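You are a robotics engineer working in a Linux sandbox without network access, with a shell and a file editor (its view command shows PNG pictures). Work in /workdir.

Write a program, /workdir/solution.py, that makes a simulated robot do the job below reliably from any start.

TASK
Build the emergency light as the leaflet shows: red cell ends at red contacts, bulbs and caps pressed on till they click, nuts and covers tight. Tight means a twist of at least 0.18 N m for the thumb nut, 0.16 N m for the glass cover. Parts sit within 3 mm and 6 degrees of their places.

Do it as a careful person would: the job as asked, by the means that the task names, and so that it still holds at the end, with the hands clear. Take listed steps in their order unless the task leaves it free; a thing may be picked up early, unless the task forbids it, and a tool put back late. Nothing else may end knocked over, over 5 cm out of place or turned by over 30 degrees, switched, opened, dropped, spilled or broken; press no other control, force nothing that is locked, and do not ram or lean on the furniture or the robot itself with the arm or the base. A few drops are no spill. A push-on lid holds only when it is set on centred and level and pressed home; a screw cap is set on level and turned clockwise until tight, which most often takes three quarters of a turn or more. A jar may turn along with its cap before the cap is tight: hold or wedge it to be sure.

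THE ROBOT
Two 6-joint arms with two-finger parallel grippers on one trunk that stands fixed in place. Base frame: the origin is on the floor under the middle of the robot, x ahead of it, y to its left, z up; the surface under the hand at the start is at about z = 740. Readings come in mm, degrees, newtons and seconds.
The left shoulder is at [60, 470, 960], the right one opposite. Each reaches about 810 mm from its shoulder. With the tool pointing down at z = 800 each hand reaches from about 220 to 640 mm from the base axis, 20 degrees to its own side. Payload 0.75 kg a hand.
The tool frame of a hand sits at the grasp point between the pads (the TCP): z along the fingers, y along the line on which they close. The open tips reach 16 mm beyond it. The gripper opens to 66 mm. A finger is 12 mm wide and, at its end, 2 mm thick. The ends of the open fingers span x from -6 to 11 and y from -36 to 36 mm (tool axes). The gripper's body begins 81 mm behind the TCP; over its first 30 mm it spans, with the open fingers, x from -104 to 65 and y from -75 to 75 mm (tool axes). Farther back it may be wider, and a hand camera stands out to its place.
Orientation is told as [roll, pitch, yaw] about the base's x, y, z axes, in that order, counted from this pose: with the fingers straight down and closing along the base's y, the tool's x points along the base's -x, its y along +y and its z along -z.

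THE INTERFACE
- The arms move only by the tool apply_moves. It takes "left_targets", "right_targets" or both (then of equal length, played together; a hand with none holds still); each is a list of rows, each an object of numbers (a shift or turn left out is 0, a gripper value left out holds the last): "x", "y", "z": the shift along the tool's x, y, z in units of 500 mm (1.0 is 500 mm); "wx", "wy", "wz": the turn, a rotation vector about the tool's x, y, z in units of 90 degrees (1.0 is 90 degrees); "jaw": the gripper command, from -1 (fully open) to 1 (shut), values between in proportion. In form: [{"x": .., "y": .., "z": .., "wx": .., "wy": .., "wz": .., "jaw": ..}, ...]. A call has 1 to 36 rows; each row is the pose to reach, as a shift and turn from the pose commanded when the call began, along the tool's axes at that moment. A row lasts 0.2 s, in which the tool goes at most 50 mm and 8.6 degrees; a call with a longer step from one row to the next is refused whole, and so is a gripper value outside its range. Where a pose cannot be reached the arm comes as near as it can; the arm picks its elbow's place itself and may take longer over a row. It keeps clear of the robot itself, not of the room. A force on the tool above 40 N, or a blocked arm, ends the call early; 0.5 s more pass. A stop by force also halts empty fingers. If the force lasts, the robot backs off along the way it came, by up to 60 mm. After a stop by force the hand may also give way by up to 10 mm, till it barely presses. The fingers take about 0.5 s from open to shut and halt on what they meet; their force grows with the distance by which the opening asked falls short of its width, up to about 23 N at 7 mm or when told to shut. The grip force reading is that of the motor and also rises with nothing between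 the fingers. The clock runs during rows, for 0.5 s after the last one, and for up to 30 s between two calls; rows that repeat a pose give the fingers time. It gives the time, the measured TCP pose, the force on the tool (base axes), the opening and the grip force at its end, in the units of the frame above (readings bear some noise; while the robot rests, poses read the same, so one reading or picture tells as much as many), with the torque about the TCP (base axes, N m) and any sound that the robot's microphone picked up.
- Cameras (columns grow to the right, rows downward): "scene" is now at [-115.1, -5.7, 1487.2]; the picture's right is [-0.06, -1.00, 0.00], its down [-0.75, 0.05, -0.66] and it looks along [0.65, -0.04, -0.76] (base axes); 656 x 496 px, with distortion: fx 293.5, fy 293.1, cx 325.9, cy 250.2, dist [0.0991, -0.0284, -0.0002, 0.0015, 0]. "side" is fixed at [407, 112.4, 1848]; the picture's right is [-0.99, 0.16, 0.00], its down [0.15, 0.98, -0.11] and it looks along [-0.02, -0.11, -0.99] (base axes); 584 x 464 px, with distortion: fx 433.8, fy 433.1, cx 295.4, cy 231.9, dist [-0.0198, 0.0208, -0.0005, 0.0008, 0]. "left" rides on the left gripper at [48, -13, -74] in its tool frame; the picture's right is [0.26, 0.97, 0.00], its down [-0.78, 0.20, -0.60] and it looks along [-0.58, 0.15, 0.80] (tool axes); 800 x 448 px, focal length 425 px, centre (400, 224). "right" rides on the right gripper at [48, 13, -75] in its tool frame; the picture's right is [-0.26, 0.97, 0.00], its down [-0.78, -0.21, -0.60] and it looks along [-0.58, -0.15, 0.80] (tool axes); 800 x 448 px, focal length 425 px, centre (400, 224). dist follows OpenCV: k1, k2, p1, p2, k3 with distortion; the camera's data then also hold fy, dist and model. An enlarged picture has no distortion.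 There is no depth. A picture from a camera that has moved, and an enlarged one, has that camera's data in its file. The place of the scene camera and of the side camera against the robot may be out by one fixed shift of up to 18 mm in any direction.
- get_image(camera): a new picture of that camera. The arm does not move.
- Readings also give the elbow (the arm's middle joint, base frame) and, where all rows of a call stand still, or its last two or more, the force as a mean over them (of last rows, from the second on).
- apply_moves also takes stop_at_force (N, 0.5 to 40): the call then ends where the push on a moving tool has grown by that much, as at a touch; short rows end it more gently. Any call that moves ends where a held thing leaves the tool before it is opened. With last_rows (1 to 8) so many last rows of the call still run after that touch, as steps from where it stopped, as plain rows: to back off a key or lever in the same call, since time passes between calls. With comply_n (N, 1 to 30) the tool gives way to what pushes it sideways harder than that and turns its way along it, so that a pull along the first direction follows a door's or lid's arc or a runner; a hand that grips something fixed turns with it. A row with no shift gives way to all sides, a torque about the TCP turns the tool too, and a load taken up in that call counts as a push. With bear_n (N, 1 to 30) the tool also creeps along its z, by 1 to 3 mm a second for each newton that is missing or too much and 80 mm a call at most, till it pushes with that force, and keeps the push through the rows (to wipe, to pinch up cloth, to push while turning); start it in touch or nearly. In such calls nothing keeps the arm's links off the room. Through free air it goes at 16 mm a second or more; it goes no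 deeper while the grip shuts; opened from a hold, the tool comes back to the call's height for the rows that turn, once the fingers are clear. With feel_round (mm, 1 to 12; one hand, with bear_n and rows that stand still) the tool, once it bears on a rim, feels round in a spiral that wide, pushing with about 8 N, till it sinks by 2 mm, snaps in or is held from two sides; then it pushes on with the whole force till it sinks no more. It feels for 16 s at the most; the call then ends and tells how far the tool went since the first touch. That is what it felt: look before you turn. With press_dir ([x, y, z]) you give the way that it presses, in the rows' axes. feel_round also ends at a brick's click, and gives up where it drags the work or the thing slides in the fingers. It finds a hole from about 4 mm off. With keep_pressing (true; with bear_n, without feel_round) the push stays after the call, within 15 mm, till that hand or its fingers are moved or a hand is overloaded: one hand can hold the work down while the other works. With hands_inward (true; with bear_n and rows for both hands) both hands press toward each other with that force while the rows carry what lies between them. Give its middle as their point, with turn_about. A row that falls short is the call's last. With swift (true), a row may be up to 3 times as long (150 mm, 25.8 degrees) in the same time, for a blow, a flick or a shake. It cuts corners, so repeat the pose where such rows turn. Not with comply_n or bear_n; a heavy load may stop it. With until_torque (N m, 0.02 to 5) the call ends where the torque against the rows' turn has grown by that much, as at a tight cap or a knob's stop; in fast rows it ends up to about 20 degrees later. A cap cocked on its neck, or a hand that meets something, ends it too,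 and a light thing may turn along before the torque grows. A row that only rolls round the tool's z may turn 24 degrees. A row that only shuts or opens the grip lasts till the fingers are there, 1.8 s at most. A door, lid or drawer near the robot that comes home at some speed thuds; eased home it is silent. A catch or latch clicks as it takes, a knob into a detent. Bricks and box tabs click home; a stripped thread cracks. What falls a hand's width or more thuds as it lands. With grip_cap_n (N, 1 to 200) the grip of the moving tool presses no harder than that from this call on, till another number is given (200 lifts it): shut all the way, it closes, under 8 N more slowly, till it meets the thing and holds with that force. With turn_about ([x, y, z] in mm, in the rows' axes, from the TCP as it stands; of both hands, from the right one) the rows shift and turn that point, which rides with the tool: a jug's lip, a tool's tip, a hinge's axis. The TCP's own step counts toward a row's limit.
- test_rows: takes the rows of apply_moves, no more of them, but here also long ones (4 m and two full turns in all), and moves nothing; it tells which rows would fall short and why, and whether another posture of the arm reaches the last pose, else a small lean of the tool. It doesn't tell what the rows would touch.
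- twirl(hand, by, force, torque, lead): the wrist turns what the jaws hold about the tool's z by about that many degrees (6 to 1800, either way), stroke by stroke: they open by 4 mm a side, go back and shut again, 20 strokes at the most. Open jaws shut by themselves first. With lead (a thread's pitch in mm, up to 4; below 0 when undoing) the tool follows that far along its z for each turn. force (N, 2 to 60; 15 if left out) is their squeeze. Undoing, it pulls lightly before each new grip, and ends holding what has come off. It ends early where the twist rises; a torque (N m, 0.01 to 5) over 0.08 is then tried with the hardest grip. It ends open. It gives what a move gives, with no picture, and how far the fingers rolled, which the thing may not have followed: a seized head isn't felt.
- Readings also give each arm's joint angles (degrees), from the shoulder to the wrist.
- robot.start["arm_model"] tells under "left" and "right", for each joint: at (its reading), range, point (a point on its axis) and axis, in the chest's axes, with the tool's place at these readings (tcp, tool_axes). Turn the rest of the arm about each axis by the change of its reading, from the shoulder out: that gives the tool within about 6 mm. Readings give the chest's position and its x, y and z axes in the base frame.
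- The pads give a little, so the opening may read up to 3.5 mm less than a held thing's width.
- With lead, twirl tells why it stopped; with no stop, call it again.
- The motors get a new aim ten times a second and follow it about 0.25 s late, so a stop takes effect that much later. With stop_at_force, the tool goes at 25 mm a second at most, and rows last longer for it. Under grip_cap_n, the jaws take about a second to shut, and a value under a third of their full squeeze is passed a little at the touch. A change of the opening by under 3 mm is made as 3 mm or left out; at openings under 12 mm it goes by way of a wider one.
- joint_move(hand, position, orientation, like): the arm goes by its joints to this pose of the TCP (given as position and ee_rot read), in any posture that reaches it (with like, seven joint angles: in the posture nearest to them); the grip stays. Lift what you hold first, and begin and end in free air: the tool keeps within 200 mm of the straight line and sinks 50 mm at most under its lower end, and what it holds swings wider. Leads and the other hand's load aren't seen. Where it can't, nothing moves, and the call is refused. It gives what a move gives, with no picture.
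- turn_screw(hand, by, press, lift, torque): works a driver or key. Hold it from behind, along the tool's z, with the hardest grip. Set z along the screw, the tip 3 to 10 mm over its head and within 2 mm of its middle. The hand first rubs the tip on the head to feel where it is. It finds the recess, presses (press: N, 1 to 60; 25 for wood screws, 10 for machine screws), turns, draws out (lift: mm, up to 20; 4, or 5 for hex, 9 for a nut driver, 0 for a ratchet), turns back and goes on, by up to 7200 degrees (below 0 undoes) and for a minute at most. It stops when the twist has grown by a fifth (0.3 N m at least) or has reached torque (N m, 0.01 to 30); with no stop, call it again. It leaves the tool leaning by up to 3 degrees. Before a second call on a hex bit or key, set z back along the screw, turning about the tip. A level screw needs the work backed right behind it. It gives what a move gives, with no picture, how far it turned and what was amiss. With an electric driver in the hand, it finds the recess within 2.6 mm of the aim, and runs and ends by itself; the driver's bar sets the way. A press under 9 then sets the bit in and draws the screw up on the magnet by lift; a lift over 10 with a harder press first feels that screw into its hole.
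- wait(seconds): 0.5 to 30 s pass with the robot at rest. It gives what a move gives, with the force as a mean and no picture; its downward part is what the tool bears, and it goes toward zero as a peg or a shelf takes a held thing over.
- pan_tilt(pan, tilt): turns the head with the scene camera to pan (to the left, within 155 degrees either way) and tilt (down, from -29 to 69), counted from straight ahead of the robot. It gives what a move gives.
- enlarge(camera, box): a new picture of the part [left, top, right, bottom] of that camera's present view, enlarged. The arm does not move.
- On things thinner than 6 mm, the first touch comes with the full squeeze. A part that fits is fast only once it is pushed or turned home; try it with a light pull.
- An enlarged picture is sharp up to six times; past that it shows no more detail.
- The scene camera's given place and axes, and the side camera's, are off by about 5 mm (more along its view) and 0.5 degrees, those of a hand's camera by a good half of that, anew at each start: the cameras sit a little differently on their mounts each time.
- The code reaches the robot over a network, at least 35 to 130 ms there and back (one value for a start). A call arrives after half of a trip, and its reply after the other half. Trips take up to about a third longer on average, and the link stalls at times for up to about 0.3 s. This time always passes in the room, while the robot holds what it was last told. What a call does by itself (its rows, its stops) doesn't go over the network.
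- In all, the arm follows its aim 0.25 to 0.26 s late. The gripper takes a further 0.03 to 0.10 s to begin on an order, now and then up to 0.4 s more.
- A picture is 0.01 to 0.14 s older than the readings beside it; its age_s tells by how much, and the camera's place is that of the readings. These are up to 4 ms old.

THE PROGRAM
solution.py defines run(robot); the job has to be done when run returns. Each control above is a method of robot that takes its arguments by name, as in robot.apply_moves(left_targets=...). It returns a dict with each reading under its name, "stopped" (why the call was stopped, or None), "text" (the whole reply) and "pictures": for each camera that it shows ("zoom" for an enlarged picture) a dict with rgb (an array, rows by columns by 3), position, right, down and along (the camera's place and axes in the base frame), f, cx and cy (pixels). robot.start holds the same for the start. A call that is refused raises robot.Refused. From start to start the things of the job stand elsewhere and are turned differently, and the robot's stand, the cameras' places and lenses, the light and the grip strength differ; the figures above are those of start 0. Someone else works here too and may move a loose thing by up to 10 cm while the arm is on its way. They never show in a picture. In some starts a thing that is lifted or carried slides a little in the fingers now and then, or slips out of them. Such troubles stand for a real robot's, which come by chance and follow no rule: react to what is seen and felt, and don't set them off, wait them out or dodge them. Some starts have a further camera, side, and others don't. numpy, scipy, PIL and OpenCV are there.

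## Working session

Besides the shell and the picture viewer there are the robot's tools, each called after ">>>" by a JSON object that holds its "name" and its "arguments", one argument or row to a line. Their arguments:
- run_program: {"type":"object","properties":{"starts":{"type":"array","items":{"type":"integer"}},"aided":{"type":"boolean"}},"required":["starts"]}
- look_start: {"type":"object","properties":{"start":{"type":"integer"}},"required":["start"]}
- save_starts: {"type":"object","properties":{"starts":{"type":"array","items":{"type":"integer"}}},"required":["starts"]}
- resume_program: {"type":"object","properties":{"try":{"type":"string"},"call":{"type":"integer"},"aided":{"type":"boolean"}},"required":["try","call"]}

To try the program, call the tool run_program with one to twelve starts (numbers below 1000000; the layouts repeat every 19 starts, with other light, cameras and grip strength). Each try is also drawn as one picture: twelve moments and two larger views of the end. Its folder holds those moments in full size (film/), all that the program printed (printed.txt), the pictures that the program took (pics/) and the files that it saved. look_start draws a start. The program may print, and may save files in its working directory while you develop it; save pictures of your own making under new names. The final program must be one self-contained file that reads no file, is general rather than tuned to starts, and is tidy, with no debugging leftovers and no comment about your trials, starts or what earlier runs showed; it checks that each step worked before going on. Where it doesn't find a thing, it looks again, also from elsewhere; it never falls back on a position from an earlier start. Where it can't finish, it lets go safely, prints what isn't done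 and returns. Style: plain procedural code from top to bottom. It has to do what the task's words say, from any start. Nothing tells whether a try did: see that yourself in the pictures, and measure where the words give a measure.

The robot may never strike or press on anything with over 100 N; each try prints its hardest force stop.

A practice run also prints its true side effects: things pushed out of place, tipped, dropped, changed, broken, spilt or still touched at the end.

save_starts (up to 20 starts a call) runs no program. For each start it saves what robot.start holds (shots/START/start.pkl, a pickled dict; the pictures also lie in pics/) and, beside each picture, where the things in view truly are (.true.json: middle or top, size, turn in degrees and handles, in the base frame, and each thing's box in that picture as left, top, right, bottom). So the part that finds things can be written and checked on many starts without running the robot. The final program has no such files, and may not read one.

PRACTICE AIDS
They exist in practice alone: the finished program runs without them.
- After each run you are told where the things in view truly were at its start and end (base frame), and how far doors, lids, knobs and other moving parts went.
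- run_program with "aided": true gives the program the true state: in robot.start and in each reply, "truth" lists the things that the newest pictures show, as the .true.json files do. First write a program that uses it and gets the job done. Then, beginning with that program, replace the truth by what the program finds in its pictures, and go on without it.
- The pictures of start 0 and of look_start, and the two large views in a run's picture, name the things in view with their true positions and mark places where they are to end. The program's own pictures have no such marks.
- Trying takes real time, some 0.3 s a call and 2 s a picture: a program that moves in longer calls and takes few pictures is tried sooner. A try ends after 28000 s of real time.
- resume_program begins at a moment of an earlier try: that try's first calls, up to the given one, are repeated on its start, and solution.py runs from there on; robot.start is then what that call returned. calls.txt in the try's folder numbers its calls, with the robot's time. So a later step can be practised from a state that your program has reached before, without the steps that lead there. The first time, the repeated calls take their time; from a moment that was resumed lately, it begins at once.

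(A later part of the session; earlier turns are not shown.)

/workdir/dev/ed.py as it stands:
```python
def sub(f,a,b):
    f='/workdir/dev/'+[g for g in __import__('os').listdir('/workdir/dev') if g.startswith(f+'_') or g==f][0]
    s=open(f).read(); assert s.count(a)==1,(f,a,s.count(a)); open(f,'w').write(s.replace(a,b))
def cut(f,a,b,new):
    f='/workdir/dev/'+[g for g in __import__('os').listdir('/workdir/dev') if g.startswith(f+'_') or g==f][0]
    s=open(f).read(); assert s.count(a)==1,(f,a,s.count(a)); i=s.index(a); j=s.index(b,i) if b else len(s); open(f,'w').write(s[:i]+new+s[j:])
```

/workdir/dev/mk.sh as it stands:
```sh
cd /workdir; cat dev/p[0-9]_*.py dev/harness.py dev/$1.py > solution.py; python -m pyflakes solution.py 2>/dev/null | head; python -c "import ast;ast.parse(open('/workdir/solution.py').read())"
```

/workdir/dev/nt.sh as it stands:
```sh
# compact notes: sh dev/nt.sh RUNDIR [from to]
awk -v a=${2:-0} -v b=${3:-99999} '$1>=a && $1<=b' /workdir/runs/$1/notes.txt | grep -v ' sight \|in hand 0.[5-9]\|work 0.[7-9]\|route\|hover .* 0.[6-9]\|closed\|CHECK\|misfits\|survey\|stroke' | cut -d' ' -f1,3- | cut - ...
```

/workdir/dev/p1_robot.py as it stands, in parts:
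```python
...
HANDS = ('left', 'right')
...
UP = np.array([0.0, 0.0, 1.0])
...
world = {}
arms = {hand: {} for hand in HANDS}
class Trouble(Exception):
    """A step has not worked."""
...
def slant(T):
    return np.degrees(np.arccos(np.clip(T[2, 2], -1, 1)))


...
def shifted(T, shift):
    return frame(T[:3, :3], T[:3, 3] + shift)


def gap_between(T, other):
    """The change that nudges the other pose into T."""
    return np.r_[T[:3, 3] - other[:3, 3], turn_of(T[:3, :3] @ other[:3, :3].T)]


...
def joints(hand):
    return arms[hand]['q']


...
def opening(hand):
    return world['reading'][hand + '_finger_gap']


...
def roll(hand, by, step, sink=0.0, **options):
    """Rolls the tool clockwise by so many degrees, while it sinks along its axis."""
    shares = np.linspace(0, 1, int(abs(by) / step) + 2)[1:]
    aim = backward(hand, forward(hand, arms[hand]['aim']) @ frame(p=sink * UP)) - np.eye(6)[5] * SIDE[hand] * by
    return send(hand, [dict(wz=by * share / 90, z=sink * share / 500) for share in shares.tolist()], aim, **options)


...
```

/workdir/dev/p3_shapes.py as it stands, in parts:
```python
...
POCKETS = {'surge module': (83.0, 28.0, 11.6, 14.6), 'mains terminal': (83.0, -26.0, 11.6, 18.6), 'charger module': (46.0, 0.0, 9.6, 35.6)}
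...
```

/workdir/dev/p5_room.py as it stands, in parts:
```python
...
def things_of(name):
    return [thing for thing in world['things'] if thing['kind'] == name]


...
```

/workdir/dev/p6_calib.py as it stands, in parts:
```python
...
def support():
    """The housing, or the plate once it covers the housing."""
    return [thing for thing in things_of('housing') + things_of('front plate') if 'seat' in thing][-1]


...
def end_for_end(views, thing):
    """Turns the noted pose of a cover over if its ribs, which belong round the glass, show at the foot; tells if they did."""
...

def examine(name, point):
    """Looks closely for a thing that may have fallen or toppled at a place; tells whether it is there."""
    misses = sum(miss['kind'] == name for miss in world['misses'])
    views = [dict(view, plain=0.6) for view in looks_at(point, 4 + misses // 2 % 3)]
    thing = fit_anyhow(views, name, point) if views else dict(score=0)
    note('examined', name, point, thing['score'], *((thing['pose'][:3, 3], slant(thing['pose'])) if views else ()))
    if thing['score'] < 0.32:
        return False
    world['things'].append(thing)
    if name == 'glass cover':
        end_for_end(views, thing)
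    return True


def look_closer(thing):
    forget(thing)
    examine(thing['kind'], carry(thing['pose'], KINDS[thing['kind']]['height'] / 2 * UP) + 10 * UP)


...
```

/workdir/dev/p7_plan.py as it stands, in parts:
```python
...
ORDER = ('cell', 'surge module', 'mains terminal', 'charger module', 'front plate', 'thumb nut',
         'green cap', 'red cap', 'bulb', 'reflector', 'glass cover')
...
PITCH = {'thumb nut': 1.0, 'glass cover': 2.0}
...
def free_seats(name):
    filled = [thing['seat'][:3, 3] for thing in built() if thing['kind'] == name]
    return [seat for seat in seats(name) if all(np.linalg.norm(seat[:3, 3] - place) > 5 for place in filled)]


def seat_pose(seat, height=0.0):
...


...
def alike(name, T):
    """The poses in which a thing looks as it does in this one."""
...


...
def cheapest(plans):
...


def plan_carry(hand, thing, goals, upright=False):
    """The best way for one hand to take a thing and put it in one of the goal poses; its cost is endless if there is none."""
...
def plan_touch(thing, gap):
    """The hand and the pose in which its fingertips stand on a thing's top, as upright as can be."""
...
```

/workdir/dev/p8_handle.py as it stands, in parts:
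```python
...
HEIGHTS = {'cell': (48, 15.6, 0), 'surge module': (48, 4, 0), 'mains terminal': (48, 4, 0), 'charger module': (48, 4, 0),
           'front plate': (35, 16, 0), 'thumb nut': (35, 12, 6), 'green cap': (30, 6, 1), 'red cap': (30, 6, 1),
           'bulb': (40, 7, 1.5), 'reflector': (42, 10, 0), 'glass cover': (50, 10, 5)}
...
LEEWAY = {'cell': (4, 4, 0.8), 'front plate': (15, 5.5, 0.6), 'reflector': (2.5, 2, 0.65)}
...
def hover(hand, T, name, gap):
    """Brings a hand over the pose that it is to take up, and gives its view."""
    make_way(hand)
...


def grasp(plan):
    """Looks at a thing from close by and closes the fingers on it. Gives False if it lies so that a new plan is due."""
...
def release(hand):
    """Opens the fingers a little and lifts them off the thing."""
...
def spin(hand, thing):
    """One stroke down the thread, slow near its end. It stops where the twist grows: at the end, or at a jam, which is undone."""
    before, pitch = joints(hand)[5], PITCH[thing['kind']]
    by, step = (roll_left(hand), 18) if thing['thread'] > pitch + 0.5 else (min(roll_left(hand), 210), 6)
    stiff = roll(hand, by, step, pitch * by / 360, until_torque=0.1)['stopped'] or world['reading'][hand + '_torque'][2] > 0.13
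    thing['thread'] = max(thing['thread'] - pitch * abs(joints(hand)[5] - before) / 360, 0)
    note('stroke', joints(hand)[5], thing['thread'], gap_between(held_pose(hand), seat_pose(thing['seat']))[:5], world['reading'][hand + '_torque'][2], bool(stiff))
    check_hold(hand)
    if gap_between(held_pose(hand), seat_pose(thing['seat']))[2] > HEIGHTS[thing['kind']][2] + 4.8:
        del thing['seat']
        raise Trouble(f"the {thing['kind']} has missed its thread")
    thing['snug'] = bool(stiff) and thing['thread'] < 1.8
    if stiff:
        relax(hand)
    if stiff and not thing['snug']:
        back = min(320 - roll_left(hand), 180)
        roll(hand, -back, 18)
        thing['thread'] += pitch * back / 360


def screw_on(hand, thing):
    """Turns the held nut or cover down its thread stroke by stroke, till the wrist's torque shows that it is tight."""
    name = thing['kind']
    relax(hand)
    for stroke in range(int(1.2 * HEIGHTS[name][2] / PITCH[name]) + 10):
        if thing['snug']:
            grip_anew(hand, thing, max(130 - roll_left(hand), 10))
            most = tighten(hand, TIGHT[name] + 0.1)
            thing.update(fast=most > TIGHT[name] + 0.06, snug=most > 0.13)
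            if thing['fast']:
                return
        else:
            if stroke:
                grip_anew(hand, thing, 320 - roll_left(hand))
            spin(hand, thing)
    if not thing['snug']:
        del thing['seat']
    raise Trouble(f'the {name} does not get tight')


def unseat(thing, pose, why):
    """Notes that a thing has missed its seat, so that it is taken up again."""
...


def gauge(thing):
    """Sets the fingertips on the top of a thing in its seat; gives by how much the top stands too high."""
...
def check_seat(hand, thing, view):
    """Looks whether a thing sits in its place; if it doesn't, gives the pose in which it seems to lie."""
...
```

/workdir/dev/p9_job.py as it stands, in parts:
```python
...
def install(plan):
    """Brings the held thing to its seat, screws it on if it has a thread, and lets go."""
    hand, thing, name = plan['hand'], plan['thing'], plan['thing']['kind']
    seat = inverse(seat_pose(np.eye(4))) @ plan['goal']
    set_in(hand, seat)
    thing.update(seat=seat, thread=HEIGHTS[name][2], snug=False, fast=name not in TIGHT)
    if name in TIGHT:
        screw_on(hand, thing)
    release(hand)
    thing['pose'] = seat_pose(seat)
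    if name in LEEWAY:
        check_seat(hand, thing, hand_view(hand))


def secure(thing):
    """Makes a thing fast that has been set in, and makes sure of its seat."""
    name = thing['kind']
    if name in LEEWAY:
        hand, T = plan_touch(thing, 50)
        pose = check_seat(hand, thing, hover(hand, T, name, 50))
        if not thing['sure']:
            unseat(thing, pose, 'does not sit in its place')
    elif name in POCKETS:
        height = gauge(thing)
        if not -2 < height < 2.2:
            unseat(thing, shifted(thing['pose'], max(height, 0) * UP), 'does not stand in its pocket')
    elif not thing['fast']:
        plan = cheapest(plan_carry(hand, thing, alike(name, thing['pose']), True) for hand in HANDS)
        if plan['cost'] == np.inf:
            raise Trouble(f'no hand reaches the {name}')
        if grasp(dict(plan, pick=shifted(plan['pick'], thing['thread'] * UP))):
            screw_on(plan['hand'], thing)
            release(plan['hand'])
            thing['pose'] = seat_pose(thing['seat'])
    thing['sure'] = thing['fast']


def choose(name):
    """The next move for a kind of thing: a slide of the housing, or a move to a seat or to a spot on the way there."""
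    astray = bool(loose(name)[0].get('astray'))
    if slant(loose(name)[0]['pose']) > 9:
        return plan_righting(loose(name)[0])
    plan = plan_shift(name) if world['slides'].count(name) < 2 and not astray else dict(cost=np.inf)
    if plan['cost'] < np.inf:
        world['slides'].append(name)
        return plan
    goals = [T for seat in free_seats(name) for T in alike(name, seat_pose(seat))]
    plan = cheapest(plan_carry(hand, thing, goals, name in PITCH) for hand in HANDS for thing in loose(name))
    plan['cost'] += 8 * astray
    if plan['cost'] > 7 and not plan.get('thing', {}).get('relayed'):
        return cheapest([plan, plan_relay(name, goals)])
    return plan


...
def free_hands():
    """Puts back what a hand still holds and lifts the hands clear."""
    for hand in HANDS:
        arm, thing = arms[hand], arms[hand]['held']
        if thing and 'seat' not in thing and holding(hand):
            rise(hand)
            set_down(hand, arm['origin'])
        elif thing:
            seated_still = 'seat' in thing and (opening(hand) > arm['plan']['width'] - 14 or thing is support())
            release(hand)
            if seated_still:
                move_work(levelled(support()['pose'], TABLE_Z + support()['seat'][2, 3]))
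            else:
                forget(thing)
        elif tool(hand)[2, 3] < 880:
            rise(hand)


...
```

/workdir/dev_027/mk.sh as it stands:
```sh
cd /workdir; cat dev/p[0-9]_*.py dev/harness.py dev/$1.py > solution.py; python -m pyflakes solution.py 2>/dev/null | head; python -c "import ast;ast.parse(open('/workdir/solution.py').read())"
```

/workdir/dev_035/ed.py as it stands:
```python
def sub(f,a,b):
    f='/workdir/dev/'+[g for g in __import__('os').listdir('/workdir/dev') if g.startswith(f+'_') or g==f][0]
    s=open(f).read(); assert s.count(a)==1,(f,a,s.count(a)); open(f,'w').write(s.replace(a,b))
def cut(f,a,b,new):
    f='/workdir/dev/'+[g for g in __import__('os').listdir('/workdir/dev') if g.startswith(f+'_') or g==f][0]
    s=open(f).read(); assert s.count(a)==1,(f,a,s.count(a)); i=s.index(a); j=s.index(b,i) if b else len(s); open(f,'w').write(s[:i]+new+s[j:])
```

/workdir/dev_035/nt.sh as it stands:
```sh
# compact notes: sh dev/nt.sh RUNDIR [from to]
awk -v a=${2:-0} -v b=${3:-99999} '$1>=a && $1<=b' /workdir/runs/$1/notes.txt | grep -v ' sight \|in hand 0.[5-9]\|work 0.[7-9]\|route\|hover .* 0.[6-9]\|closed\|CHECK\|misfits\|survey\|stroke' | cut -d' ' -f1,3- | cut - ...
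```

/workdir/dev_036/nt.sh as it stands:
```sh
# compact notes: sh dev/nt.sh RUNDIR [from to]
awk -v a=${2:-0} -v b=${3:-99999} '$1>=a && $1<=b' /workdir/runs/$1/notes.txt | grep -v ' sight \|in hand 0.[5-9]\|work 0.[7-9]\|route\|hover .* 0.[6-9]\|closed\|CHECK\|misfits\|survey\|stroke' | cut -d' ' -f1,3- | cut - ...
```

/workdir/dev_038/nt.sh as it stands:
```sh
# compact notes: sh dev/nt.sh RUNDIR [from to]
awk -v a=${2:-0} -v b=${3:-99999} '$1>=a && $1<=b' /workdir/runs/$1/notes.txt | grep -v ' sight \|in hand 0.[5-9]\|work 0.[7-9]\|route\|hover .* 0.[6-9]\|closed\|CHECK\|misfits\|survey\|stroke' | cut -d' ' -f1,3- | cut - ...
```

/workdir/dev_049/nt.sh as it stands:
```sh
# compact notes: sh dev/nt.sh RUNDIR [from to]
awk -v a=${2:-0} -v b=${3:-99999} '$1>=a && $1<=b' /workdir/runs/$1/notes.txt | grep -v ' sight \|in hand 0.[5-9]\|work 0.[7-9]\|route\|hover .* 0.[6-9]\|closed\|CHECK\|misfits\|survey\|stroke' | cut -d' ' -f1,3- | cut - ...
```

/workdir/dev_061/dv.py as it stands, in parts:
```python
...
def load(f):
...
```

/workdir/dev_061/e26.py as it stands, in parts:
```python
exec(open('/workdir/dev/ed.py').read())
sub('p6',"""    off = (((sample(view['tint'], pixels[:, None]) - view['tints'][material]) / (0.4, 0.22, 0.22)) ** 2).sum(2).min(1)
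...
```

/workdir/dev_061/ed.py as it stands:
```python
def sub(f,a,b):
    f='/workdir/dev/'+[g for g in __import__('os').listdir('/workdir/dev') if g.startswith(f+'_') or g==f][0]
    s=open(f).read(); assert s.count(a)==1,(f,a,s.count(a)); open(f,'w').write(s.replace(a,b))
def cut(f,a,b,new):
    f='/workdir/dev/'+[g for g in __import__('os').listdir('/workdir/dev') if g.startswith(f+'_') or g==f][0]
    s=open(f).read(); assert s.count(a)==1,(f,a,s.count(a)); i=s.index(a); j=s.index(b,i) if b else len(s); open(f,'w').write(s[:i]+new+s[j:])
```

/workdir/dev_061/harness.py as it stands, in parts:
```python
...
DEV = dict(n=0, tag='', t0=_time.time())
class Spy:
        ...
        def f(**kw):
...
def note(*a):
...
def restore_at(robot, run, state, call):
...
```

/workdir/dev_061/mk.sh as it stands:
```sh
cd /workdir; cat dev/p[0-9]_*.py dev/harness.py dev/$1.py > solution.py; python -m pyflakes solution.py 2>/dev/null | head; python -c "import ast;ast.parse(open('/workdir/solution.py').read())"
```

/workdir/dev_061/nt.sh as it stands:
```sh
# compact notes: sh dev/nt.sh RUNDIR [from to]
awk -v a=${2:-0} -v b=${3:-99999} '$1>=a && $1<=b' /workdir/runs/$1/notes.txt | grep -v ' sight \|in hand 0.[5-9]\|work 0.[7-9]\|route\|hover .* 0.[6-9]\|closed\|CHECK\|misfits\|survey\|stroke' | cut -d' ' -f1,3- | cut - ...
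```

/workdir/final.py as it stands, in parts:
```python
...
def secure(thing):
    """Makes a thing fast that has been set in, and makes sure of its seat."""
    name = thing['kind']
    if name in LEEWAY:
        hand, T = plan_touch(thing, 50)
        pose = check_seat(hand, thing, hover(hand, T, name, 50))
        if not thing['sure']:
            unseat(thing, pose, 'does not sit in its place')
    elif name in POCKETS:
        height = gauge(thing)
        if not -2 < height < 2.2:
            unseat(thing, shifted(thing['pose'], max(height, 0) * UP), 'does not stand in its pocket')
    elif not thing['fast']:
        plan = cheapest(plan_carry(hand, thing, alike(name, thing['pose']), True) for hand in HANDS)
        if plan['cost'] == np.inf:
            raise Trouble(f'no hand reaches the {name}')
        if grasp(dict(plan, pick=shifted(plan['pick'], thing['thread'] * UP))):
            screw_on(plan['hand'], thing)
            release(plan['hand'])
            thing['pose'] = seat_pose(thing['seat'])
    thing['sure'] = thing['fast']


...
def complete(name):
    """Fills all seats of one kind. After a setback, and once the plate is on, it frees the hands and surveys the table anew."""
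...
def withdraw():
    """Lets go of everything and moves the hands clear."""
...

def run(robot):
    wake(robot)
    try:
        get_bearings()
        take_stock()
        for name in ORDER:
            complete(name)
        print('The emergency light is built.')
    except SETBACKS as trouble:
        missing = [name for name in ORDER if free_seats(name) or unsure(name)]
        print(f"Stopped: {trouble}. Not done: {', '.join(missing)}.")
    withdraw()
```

View /workdir/v.png

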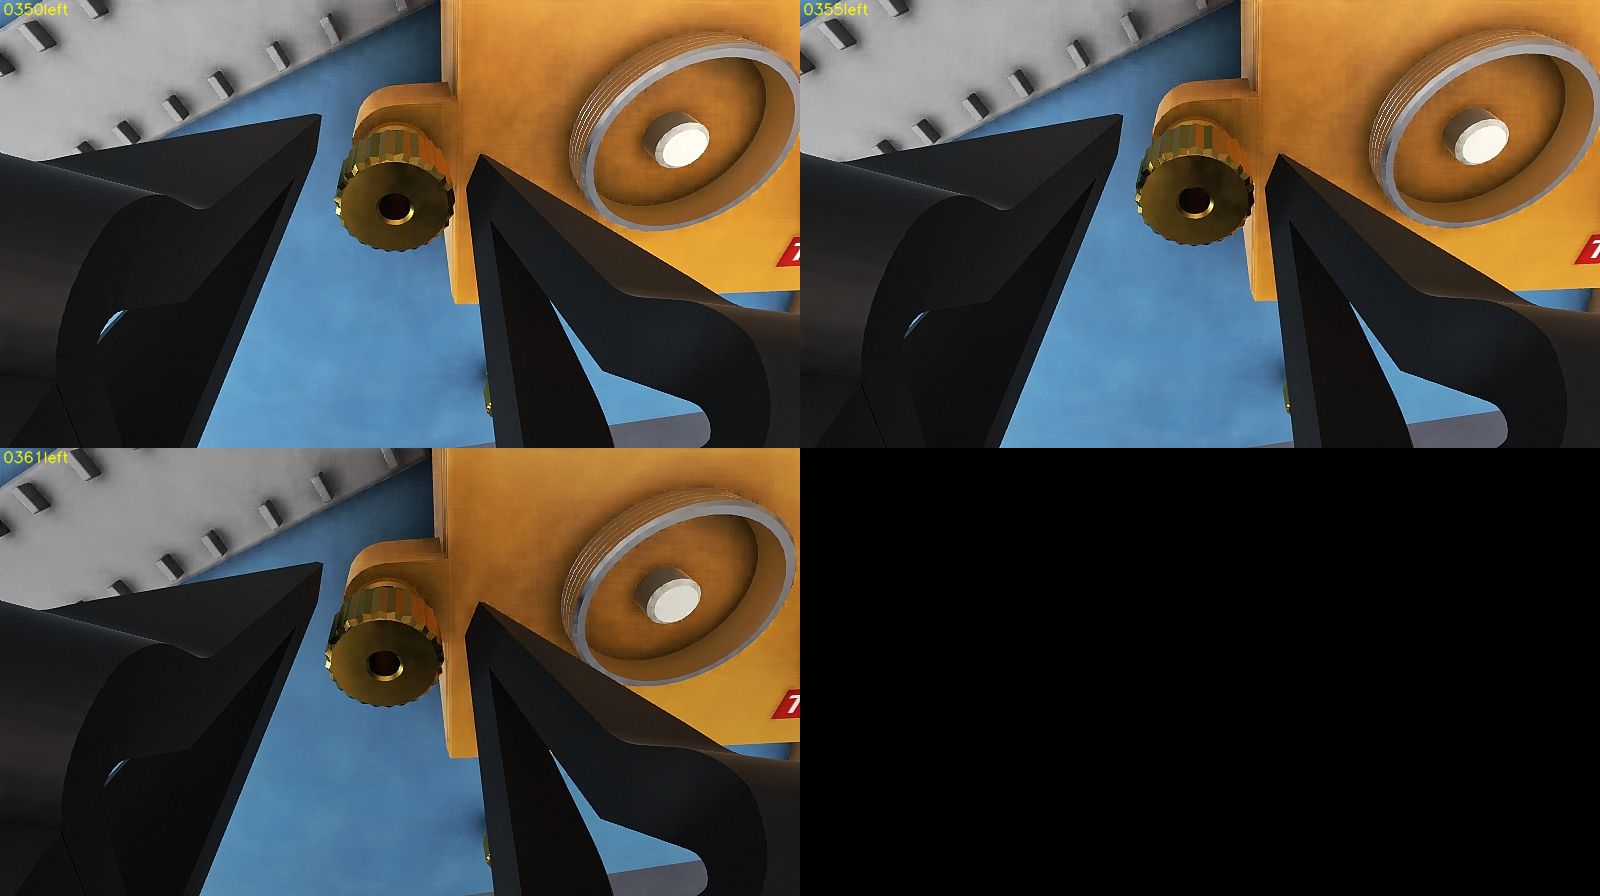

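```bash
cd /workdir && python - <<'E'
import json,glob
for run in sorted(glob.glob('/workdir/runs/066_*')):
  if '109' in run: continue
  for d in map(json.loads, open(run+'/log.jsonl')):
    if 'r' in d and ('force on the tool' in str(d['r'].get('stopped')) or (d['r'].get('heard') and 'snap' not in str(d['r']['heard']))):
        r=d['r']; h='left' if 'left_targets' in d['kw'] else 'right'
        print(run[-3:],d['n'],d['tag'],h,r.get(h+'_position'), r.get(h+'_wrist_force'),r.get('heard'),str(r.get('stopped'))[:90])
E
grep -n "tow" runs/066_start106/notes.txt | cut -c1-150 | head -40; grep -B3 -A6 "TROUBLE" runs/066_start11[12]/notes.txt | grep -v survey | cut -c14-190
```

```text
106 692 glass cover right [431.5, -54.5, 802.2] [-1.5, -1.3, -0.7] None stopped in row 5 (right hand): the force on the tool passed its limit at 40 N (the reading
106 693 glass cover right [430.9, -57.9, 802.2] [-17.5, -20.0, -0.1] None stopped in row 4 (right hand): the force on the tool passed its limit at 40 N (the reading
106 694 glass cover right [431.0, -61.0, 802.5] [-17.2, -19.2, -1.7] None stopped in row 6 (right hand): the force on the tool passed its limit at 40 N (the reading
106 695 glass cover right [431.3, -63.4, 802.4] [-5.4, -6.7, -2.0] None stopped in row 5 (right hand): the force on the tool passed its limit at 40 N (the reading
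106 696 glass cover right [433.1, -70.6, 802.7] [-13.1, -13.9, -0.9] None stopped in row 6 (right hand): the force on the tool passed its limit at 40 N (the reading
44:53 t156 tow [-29.5 39.8 0.0] 5.00 [14.9 -19.0 -11.2] [0.2 0.1 0.2 -0.4] False
45:54 t157 tow [-23.6 32.7 -0.0] 4.75 [15.1 -19.2 -9.9] [0.2 0.2 0.4 -1.1] False
46:55 t158 tow [-18.1 24.5 -0.0] 4.38 [15.9 -18.4 -11.1] [0.4 0.3 0.4 -0.9] False
47:56 t159 tow [-10.8 15.9 -0.0] 3.72 [15.0 -17.6 -10.4] [0.3 0.3 0.3 -0.9] False
48:56 t159 towed [2.7 -8.7 -1.0 0.2 0.5 -0.9]
237:532 t1039 tow [0.2 -39.3 0.0] 5.00 [12.6 30.8 -12.0] [0.8 0.1 -0.0 0.4] False
238:533 t1040 tow [2.2 -34.6 -0.0] 5.59 [10.4 30.1 -10.6] [0.7 -0.1 0.1 0.4] False
239:534 t1041 tow [4.1 -27.0 -0.0] 5.62 [9.9 28.6 -10.5] [1.0 -0.3 0.3 0.2] False
240:535 t1042 tow [5.3 -21.0 -0.0] 5.99 [9.5 29.2 -11.1] [0.9 -0.2 0.2 0.2] False
241:536 t1043 tow [5.7 -12.7 -0.0] 5.94 [7.0 28.7 -11.1] [1.1 -0.1 0.2 0.2] False
242:536 t1043 towed [-5.6 7.3 0.5 -0.1 0.1 -0.1]
325:692 t1251 tow [29.5 -99.1 0.0] 5.00 [-1.5 -1.3 -0.7] [0.2 0.6 -0.1 0.0] True
326:693 t1252 tow [30.3 -95.4 -0.0] 5.85 [-17.5 -20.0 -0.1] [0.1 0.5 0.2 0.2] True
327:694 t1254 tow [30.9 -92.0 -0.0] 6.76 [-17.2 -19.2 -1.7] [0.4 0.6 0.1 0.0] True
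328:695 t1256 tow [30.7 -89.0 -0.0] 7.76 [-5.4 -6.7 -2.0] [0.3 0.7 -0.0 -0.0] True
329:696 t1258 tow [30.5 -86.6 -0.0] 8.87 [-13.1 -13.9 -0.9] [0.6 0.3 0.5 -0.3] True
330:697 t1260 tow [28.6 -79.4 -0.0] 8.99 [12.7 23.6 -14.5] [1.5 0.0 0.5 -1.0] False
331:698 t1260 tow [14.9 -59.0 -0.0] 7.49 [17.9 30.7 -14.3] [1.6 0.2 0.5 -0.9] False
332:699 t1262 tow [12.3 -49.7 -0.0] 7.15 [16.9 28.3 -13.1] [2.0 0.3 0.4 -1.0] False
333:700 t1263 tow [10.6 -41.8 -0.0] 7.14 [13.0 26.2 -15.6] [2.1 0.4 0.4 -1.0] False
334:701 t1264 tow [9.4 -35.6 -0.0] 7.48 [15.5 28.7 -14.6] [2.4 0.4 0.5 -0.8] False
335:702 t1265 tow [7.3 -27.0 -0.0] 7.31 [13.2 26.1 -12.7] [2.5 0.4 0.5 -0.9] False
336:703 t1266 tow [5.8 -19.6 -0.0] 7.39 [13.8 27.6 -11.9] [2.8 0.5 0.5 -0.8] False
337:704 t1267 tow [4.5 -15.0 -0.0] 8.05 [14.4 26.7 -12.0] [2.9 0.6 0.2 -0.9] False
338:704 t1267 towed [-2.7 9.0 2.8 0.4 0.2 -1.3]
t111/notes.txt-138 t266 ===== surge module left  5.69 24.00 [588.8 164.2] [486.3 6.4] [54.2 62.0 45.0 -23.2 61.9 67.2]
t111/notes.txt-138 t266 route 2 14.94
t111/notes.txt-141 t271 hover surge module 0.07 [25.9 -5.6 0.1 -0.0 0.0 0.2]
t111/notes.txt:141 t271 TROUBLE the surge module is not where it was 
t111/notes.txt-146 t277 ===== surge module left  6.03 24.00 [591.1 239.1] [486.3 6.4] [54.2 62.0 45.0 -23.2 61.9 67.2]
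t111/notes.txt-148 t291 hover surge module 0.92 [-0.1 -0.6 0.2 0.0 -0.0 1.1]
t111/notes.txt-152 t296 closed 21.10 22 [-0.0 0.4 -2.5 0.3 0.2 0.3] 24.10
t111/notes.txt-154 t297 in hand 0.96 [0.5 -0.1 -1.3 0.4 2.6 0.1] 21.10 4 0.00 0

t111/notes.txt-663 t1144 route 2 18.71
t111/notes.txt-666 t1150 hover glass cover 0.91 [0.6 1.4 0.6 -0.0 -0.0 -0.0]
t111/notes.txt-666 t1150 ribs 2.96 9.45 [230.0 230.0]
t111/notes.txt:671 t1156 TROUBLE the fingers do not get round the glass cover 
t111/notes.txt-672 t1157 route 3 24
t111/notes.txt-678 t1166 ===== glass cover left  1.70 0.00 [271.3 -31.3] [409.8 227.0] [35.3 27.2 101.1 -0.5 52.3 5.2]
t111/notes.txt-678 t1166 route 2 19.15
t111/notes.txt-681 t1174 hover glass cover 0.90 [-0.2 0.9 0.7 -0.1 0.0 0.0]

t112/notes.txt-894 t1406 work 0.89 [0.3 0.4 0.2 -0.0 -0.1 -0.3]
t112/notes.txt-896 t1409 in 0 [0.2 -0.2 13.3 0.1 0.1 -0.0] [1.6 -1.4 6.7 -0.3 -0.2 -0.1] [2.2 -3.5 8.3]
t112/notes.txt-898 t1414 stroke -159.49 4.13 [0.4 -4.6 10.1 -1.4 0.3] 0.04 False
t112/notes.txt:898 t1414 TROUBLE the glass cover has missed its thread 
t112/notes.txt-899 t1416 route 2 15.12
t112/notes.txt-902 t1421 in hand 0.93 [1.0 -0.1 -0.2 0.1 1.5 -0.0] 55.50 4 0.59 1
t112/notes.txt-904 t1424 down [-0.0 0.4 0.1 0.1 0.1 -0.3]
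t112/notes.txt-907 t1429 route 2 16.19
```

```bash
cd /workdir && python - <<'E'
exec(open('/workdir/dev/ed.py').read())
sub('p8',"""    stiff = roll(hand, by, step, pitch * by / 360, until_torque=0.1)['stopped'] or world['reading'][hand + '_torque'][2] > 0.13
""","""    reply = roll(hand, by, step, pitch * by / 360, until_torque=0.1)
    stiff = reply['stopped'] or reply[hand + '_torque'][2] > (0.13 if thing['thread'] > 1 else 0.1)
""")
sub('p8',"""    if not thing['snug']:
        del thing['seat']
    raise Trouble(f'the {name} does not get tight')""","""    raise Trouble(f'the {name} does not get tight')""")
sub('p6',"""    if name == 'glass cover':
        end_for_end(views, thing)
    return True
""","""    if name == 'glass cover':
        end_for_end(views, thing)
    if name in PITCH:
        note_thread(thing)
    return True
""")
sub('p6',"""def examine(name, point):""","""def note_thread(thing):
    \"\"\"A nut or cover that is found standing on its thread counts as set in: it must be screwed on, not lifted.\"\"\"
    rest = HEIGHTS[thing['kind']][2]
    for seat in free_seats(thing['kind']):
        x, y, height = gap_between(thing['pose'], seat_pose(seat))[:3]
        if slant(thing['pose']) < 9 and np.hypot(x, y) < 9 and -6 < height < rest + 3:
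            thing.update(seat=seat, pose=seat_pose(seat), thread=np.clip(height - 1.5, 0, rest), snug=False, fast=False)


def examine(name, point):""")
cut('p9',"def secure(thing):","def choose(name):",'''def screw_again(thing):
    """Takes a nut or cover that sits on its thread and screws it on. If that has failed before, it looks whether it is still there."""
    if thing.get('retried'):
        return look_closer(thing)
    thing['retried'] = True
    plan = cheapest(plan_carry(hand, thing, alike(thing['kind'], thing['pose']), True) for hand in HANDS)
    if plan['cost'] == np.inf:
        raise Trouble(f"no hand reaches the {thing['kind']}")
    thing['retried'] = grasp(dict(plan, pick=shifted(plan['pick'], thing['thread'] * UP)))
    if thing['retried']:
        screw_on(plan['hand'], thing)
        release(plan['hand'])
        thing['pose'] = seat_pose(thing['seat'])


def secure(thing):
    """Makes a thing fast that has been set in, and makes sure of its seat."""
    name = thing['kind']
    if name in LEEWAY:
        hand, T = plan_touch(thing, 50)
        pose = check_seat(hand, thing, hover(hand, T, name, 50))
        if not thing['sure']:
            unseat(thing, pose, 'does not sit in its place')
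    elif name in POCKETS:
        height = gauge(thing)
        if not -2 < height < 2.2:
            unseat(thing, shifted(thing['pose'], max(height, 0) * UP), 'does not stand in its pocket')
    elif not thing['fast']:
        screw_again(thing)
    thing['sure'] = thing['fast']


''')
sub('p9',"""            seated_still = 'seat' in thing and (opening(hand) > arm['plan']['width'] - 14 or thing is support())
            release(hand)
            if seated_still:
""","""            release(hand)
            if 'seat' in thing:
""")
sub('p9',"""def screw_again(thing):
    \"\"\"Takes a nut or cover that sits on its thread and screws it on. If that has failed before, it looks whether it is still there.\"\"\"""",
"""def screw_again(thing):
    \"\"\"Takes a nut or cover that sits on its thread and screws it on. If that has failed before, it has a closer look first.\"\"\"""")
E
grep -n "'seat'" dev/p9_job.py; sed -n '/^def advance/,/^def unsure/p' dev/p9_job.py
```

```text
31:        thing['pose'] = seat_pose(thing['seat'])
108:        if thing and 'seat' not in thing and holding(hand):
113:            if 'seat' in thing:
114:                move_work(levelled(support()['pose'], TABLE_Z + support()['seat'][2, 3]))
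122:    return [thing for thing in things_of(name) if 'seat' in thing and not thing.get('sure')]
def advance(name):
    muster(name)
    plan = choose(name)
    if plan['cost'] == np.inf:
        plan = plan_room(name)
    if plan['cost'] == np.inf:
        for thing in loose(name):
            forget(thing)
        raise Trouble(f'the hands find no way to bring a {name} to its place')
    hand = plan['hand']
    note('=====', name, hand, 'shift' if 'shift' in plan else 'relay' if 'relay' in plan else '', plan['cost'], np.degrees(np.arccos(-plan['grip'][2, 2])), plan['thing']['pose'][:2, 3], plan['goal'][:2, 3], joints_for(hand, plan['goal'] @ plan['grip']))
    if name == 'front plate' and not ('shift' in plan or 'relay' in plan or plan['thing'].get('astray')):
        check_work(hand, hover(hand, plan['goal'] @ plan['grip'], name, 50))
        plan['goal'] = seat_pose(seats(name)[0])
    if 'shift' in plan:
        shift_work(plan)
    elif grasp(plan):
        lift_off(hand)
        if 'relay' in plan:
            set_down(hand, plan['goal'])
            plan['thing'].update(relayed=True, astray=False)
            if slant(plan['goal']) > 9:
                look_closer(plan['thing'])
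        else:
            install(plan)


def free_hands():
    """Puts back what a hand still holds and lifts the hands clear."""
    for hand in HANDS:
        arm, thing = arms[hand], arms[hand]['held']
        if thing and 'seat' not in thing and holding(hand):
            rise(hand)
            set_down(hand, arm['origin'])
        elif thing:
            release(hand)
            if 'seat' in thing:
                move_work(levelled(support()['pose'], TABLE_Z + support()['seat'][2, 3]))
            else:
                forget(thing)
        elif tool(hand)[2, 3] < 880:
            rise(hand)


def unsure(name):
```

```bash
cd /workdir && python - <<'E'
exec(open('/workdir/dev/ed.py').read())
sub('p9',"""    thing['retried'] = grasp(dict(plan, pick=shifted(plan['pick'], thing['thread'] * UP)))
    if thing['retried']:
""","""    if grasp(dict(plan, pick=shifted(plan['pick'], thing['thread'] * UP))):
""")
s=open('dev/harness.py').read()
if 'def restore_arms' not in s:
    s+='''def restore_arms(robot, run, call):
    import glob
    p = _pickle.load(open([f for f in sorted(glob.glob(f'/workdir/runs/{run}/p*.pkl')) if int(f[-8:-4]) <= call][-1], 'rb'))
    restore_at(robot, run, p['tag'].split()[0], call); world['things'] = p['things']; DEV['tag'] = p['tag']
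    for h in HANDS: arms[h].update({k: v for k, v in p['arms'][h].items() if k not in ('aim', 'q')})
'''
    open('dev/harness.py','w').write(s)
open('dev/r2.py','w').write('''def run(robot):
    restore_arms(robot, '066_start109', 363); arms['left']['aim'] = joints('left')
    arms['left']['held']['retried'] = True
    try:
        for k in ORDER[ORDER.index('thumb nut'):]: complete(k)
        thing = things_of('glass cover')[0]; thing.update(retried=True, sure=False, fast=False); complete('glass cover')
    except Trouble as t: print('Stopped', t)
    withdraw(); note('END')
''')
E
sh dev/mk.sh r2
```

```text
(no output)
```

>>> {"name": "resume_program", "arguments": {
  "try": "066_start109",
  "call": 363
}}

```text
start 109: the program ran to its end; ended at 1554 s after 528 calls; force stops 0; side effects: none; picture: runs/067_start109/film.png
truly, at the start (base frame, mm): emergency light housing middle [537.0, 112.0, 770.0], turned -93.0 degrees; battery cell middle [669.0, 478.0, 749.0], turned -65.0 degrees; battery cell middle [534.0, 384.0, 754.0], turned 6.0 degrees; battery cell middle [538.0, 342.0, 754.0], turned 6.0 degrees; battery cell middle [416.0, 329.0, 749.0], turned -24.0 degrees; charger module middle [505.0, 526.0, 754.0], turned 145.0 degrees; mains terminal middle [616.0, 332.0, 749.0], turned 49.0 degrees; surge module middle [350.0, 403.0, 752.0], turned -132.0 degrees; front plate middle [340.0, 124.0, 765.0], turned -91.0 degrees; spot reflector middle [361.0, -288.0, 757.0], turned 166.0 degrees; spot reflector middle [449.0, -271.0, 757.0], turned -7.0 degrees; thumb nut middle [426.0, 409.0, 752.0], turned -107.0 degrees; spot bulb middle [507.0, -125.0, 753.0], turned -54.0 degrees; glass cover middle [609.0, -112.0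, 760.0], turned -49.0 degrees; thumb nut middle [332.0, 345.0, 752.0], turned -114.0 degrees; spot bulb middle [556.0, -186.0, 753.0], turned -84.0 degrees
truly, at the end (base frame, mm): emergency light housing middle [476.0, 225.0, 770.0], turned -104.0 degrees; battery cell middle [488.0, 276.0, 761.0], turned 166.0 degrees; battery cell middle [497.0, 308.0, 761.0], turned -14.0 degrees; battery cell middle [474.0, 212.0, 761.0], turned 166.0 degrees; battery cell middle [481.0, 244.0, 761.0], turned -14.0 degrees; charger module middle [466.0, 180.0, 766.0], turned 76.0 degrees; mains terminal middle [432.0, 151.0, 761.0], turned 76.0 degrees; surge module middle [484.0, 138.0, 764.0], turned -104.0 degrees; front plate middle [477.0, 224.0, 797.0], turned -104.0 degrees; spot reflector middle [492.0, 285.0, 805.0], turned -117.0 degrees; spot reflector middle [462.0, 163.0, 805.0], turned 57.0 degrees; thumb nut middle [507.0, 351.0, 800.0], turned -127.0 degrees; spot bulb middle [492.0, 284.0, 801.0], turned 21.0 degrees; glass cover middle [462.0, 164.0, 808.0], turned -19.0 degrees; thumb nut middle [445.0, 99.0, 800.0], turned 166.0 degrees; spot bulb middle [462.0, 164.0, 801.0], turned -21.0 degrees
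Trying again: the glass cover is not where it was.
```

```bash
cd /workdir; sh dev/nt.sh 067_start109 | grep -n "TROUBLE\|examined\|twists\|=====\|END\|ribs" | cut -c1-140
```

```text
2:381 examined thumb nut [509.5 348.6 810.0] 0.68 [506.5 350.6 787.1] 0.00
3:402 twists [0.0 7.3 9.0 33.0] 24.50
4:405 ===== thumb nut left  1.07 0.00 [327.2 343.3] [444.3 97.6] [43.1 46.4 65.7 1.8 68.4 -1.8]
6:494 twists [0.0 9.7 17.0 16.7 21.3 23.0 25.3 26.0 33.3] 24.70
7:497 ===== green cap right relay 7.21 0.00 [399.8 -176.9] [300.0 0.0] [62.3 49.7 70.0 3.1 58.3 2.6]
10:515 ===== green cap left  2.09 0.00 [301.0 -0.6] [491.7 219.5] [29.2 38.6 77.7 1.7 64.1 -1.0]
16:546 ===== red cap left  7.35 32.00 [464.8 -65.0] [461.1 227.3] [38.7 23.4 112.5 -45.9 27.6 78.8]
20:568 ===== bulb right relay 4.41 0.00 [505.6 -125.9] [300.0 0.0] [62.3 48.7 70.0 3.1 59.3 2.6]
22:583 ===== bulb left  1.29 0.00 [300.1 -0.5] [491.2 283.3] [22.3 34.3 87.2 2.1 59.1 7.1]
26:604 ===== bulb right relay 4.62 0.00 [555.3 -186.4] [300.0 0.0] [62.3 48.7 70.0 3.1 59.3 2.6]
28:619 ===== bulb left  1.30 0.00 [300.9 1.2] [461.4 163.1] [36.2 40.4 75.8 2.1 64.3 6.2]
33:641 ===== reflector right relay 3.20 0.00 [361.5 -290.1] [300.0 -10.0] [61.8 46.4 73.3 3.1 58.3 2.1]
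35:656 ===== reflector left  0.09 0.00 [301.5 -10.2] [491.4 283.4] [22.3 33.7 86.9 2.0 59.9 7.3]
38:680 ===== reflector right relay 3.21 0.00 [449.3 -273.5] [300.0 -10.0] [61.8 46.4 73.3 3.1 58.3 2.1]
40:696 ===== reflector left  0.09 0.00 [300.1 -9.4] [461.4 163.1] [36.2 39.8 75.5 2.1 65.2 6.4]
43:716 ===== glass cover right relay 4.20 16.00 [648.3 -268.3] [300.0 -0.0] [62.6 40.0 89.5 1.4 32.4 4.3]
45:719 TROUBLE the glass cover is not where it was 
46:727 ===== glass cover right relay 3.21 0.00 [587.2 -295.5] [300.0 0.0] [62.3 48.9 70.0 3.1 59.0 2.6]
47:729 ribs 0.00 0.00 [0.0 0.0]
49:742 ===== glass cover left  0.10 0.00 [300.9 0.8] [491.1 283.6] [22.3 34.2 87.9 2.2 58.5 7.1]
50:745 ribs 3.15 9.25 [230.0 230.0]
52:789 twists [0.0 33.0] 55.30
53:792 ===== glass cover right relay 5.86 24.00 [607.5 -111.7] [300.0 0.0] [68.0 39.5 93.0 -26.2 29.6 61.4]
54:795 ribs 1.98 20.75 [69.0 648.0]
56:808 ===== glass cover left  0.08 0.00 [302.9 0.5] [461.4 163.1] [36.3 40.3 76.3 2.0 64.2 6.6]
57:811 ribs 2.35 7.24 [250.0 250.0]
59:858 twists [0.0 27.0] 55.40
61:871 examined glass cover [459.9 163.2 817.9] 0.63 [459.6 162.5 787.6] 0.00
62:871 ribs 2.69 18.81 [2410.0 2410.0]
63:886 twists [0.0 33.3] 56.10
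64:891 END
```

```bash
cd /workdir && ls && ls dev | head -100 && cp -r dev dev_067 && python dev/strip.py && wc -l final.py
```

```text
dev
dev_027
dev_035
dev_036
dev_038
dev_049
dev_050
dev_055
dev_061
final.py
mont.py
pics
runs
shots
solution.py
start0
v
v.png
v2.png
all0.py
all1.py
base0.py
cmp.py
dv.py
e1.py
e10.py
e11.py
e12.py
e13.py
e14.py
e15.py
e16.py
e17.py
e18.py
e19.py
e2.py
e20.py
e21.py
e22.py
e23.py
e24.py
e25.py
e26.py
e27.py
e28.py
e29.py
e3.py
e4.py
e5.py
e6.py
e7.py
e8.py
e9.py
ed.py
full.py
h5.py
harness.py
jl.py
kin.py
mk.sh
models0.py
mv.py
nt.sh
p1_robot.py
p2_vision.py
p3_shapes.py
p4_find.py
p5_room.py
p6_calib.py
p7_plan.py
p8_handle.py
p9_job.py
pv.py
r1.py
r2.py
sh.py
strip.py
t1.py
t10.py
t11.py
t12.py
t13.py
t14.py
t15.py
t16.py
t17.py
t18.py
t19.py
t2.py
t20.py
t21.py
t22.py
t23.py
t24.py
t25.py
t26.py
t27.py
t28.py
t29.py
t3.py
t30.py
t31.py
t32.py
t33.py
t34.py
t35.py
t36.py
t37.py
t38.py
t39.py
t4.py
t40.py
t41.py
t42.py
t43.py
t44.py
t45.py
t46.py
t47.py
undefined set()
2309 lines; longest [129, 130, 130, 130, 130] over 140: 0 over 130: 0 over 120: 96
2308 final.py
```

```bash
cd /workdir && cp final.py solution.py && python -c "import ast;ast.parse(open('solution.py').read())" && sed -n 1,140p solution.py
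```

```text
from itertools import islice, product

import cv2
import numpy as np
from scipy.optimize import least_squares
from scipy.spatial.transform import Rotation as Rot

# ---------------------------------------------------------------- poses and kinematics

HANDS = ('left', 'right')
SIDE = {'left': 1.0, 'right': -1.0}
SHOULDER = {hand: np.array([60.0, 470.0 * SIDE[hand], 960.0]) for hand in HANDS}
UPPER_ARM, FOREARM, PALM, ELBOW_BEND = 305.83, 300.05, 199.7, 11.22
TABLE_Z = 740.0
UP = np.array([0.0, 0.0, 1.0])
FINGERS_DOWN = np.diag([-1.0, 1.0, -1.0])

world = {}
arms = {hand: {} for hand in HANDS}


class Trouble(Exception):
    """A step has not worked."""


SETBACKS = (Trouble, ValueError, IndexError, cv2.error)  # a picture that shows next to nothing can also break a fit


def turn(x=0.0, y=0.0, z=0.0):
    """The rotation matrix of a rotation vector in degrees."""
    return cv2.Rodrigues(np.radians([float(x), float(y), float(z)]))[0]


def turn_of(R):
    return Rot.from_matrix(R).as_rotvec(degrees=True)


def frame(R=np.eye(3), p=(0, 0, 0)):
    T = np.eye(4)
    T[:3, :3], T[:3, 3] = R, p
    return T


def level(x, y, z, yaw=0.0):
    return frame(turn(z=yaw), (x, y, z))


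def heading(T):
    return np.degrees(np.arctan2(T[1, 0] - T[0, 1], T[0, 0] + T[1, 1]))


def slant(T):
    return np.degrees(np.arccos(np.clip(T[2, 2], -1, 1)))


def inverse(T):
    return frame(T[:3, :3].T, -T[:3, :3].T @ T[:3, 3])


def carry(T, points):
    return np.asarray(points, float) @ T[:3, :3].T + T[:3, 3]


def nudged(T, change):
    """A pose shifted (mm) and turned (degrees) along and about the base's axes."""
    return frame(turn(*change[3:]) @ T[:3, :3], T[:3, 3] + change[:3])


def shifted(T, shift):
    return frame(T[:3, :3], T[:3, 3] + shift)


def gap_between(T, other):
    """The change that nudges the other pose into T."""
    return np.r_[T[:3, 3] - other[:3, 3], turn_of(T[:3, :3] @ other[:3, :3].T)]


def forward(hand, q):
    s = SIDE[hand]
    swing = turn(z=-s * q[0])
    upper, fore = swing @ turn(y=q[1] + ELBOW_BEND), swing @ turn(y=q[1] + q[2])
    R = fore @ turn(z=-s * q[3]) @ turn(y=q[4]) @ turn(z=-s * q[5])
    return frame(R, SHOULDER[hand] + upper[:, 2] * UPPER_ARM + fore[:, 2] * FOREARM + R[:, 2] * PALM)


def backward(hand, T):
    s = SIDE[hand]
    wrist = T[:3, 3] - T[:3, 2] * PALM - SHOULDER[hand]
    bend = np.arccos(np.clip((wrist @ wrist - UPPER_ARM ** 2 - FOREARM ** 2) / (2 * UPPER_ARM * FOREARM), -1, 1))
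    swing = np.arctan2(wrist[1], wrist[0])
    lean = np.arctan2(np.hypot(*wrist[:2]), wrist[2]) - np.arctan2(FOREARM * np.sin(bend), UPPER_ARM + FOREARM * np.cos(bend))
    M = (turn(z=np.degrees(swing)) @ turn(y=np.degrees(lean + bend))).T @ T[:3, :3]
    q = [-s * swing, lean, bend, -s * np.arctan2(M[1, 2], M[0, 2]), np.arccos(np.clip(M[2, 2], -1, 1)),
         -s * np.arctan2(M[2, 1], -M[2, 0])]
    return np.degrees(q) + (0, -ELBOW_BEND, ELBOW_BEND, 0, 0, 0)


def levers(hand, q, point=(0, 0, 0)):
    """How a point that rides with the tool shifts and turns for one degree of each joint."""
    ride = frame(p=point)
    return np.array([gap_between(forward(hand, q + 0.01 * e) @ ride, forward(hand, q) @ ride) / 0.01 for e in np.eye(6)]).T


def true_pose(hand, q, trim=None):
    """Where the tool truly is at these joint readings. The trim holds six joint offsets and a shift of the shoulder."""
    trim = arms[hand]['trim'] if trim is None else trim
    return shifted(forward(hand, q + trim[:6]), trim[6:9])


def camera_mount(hand, trim=None):
    trim = arms[hand]['trim'] if trim is None else trim
    return nudged(arms[hand]['mount'], trim[9:])


def joints_for(hand, T):
    trim = arms[hand]['trim']
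    return backward(hand, shifted(T, -trim[6:9])) - trim[:6]


def reachable(hand, T):
    q = joints_for(hand, T)
    return bool((q > (-100, -40, 30, -85, 12, -168)).all() and (q < (100, 69, 160, 85, 120, 168)).all())


# ---------------------------------------------------------------- moving the arms

STIFFNESS = np.array([0.75, 4.6, 4.0, 1.36, 0.65, 0.18])  # N m for each degree that a joint stays off its aim


def ask(control, **arguments):
    try:
        reply = getattr(world['robot'], control)(**arguments)
    except world['robot'].Refused as refusal:
        raise Trouble(f'the robot refused a call ({refusal})')
    if 'left_position' in reply:
        take_reading(reply)
    return reply


def take_reading(reply):
```

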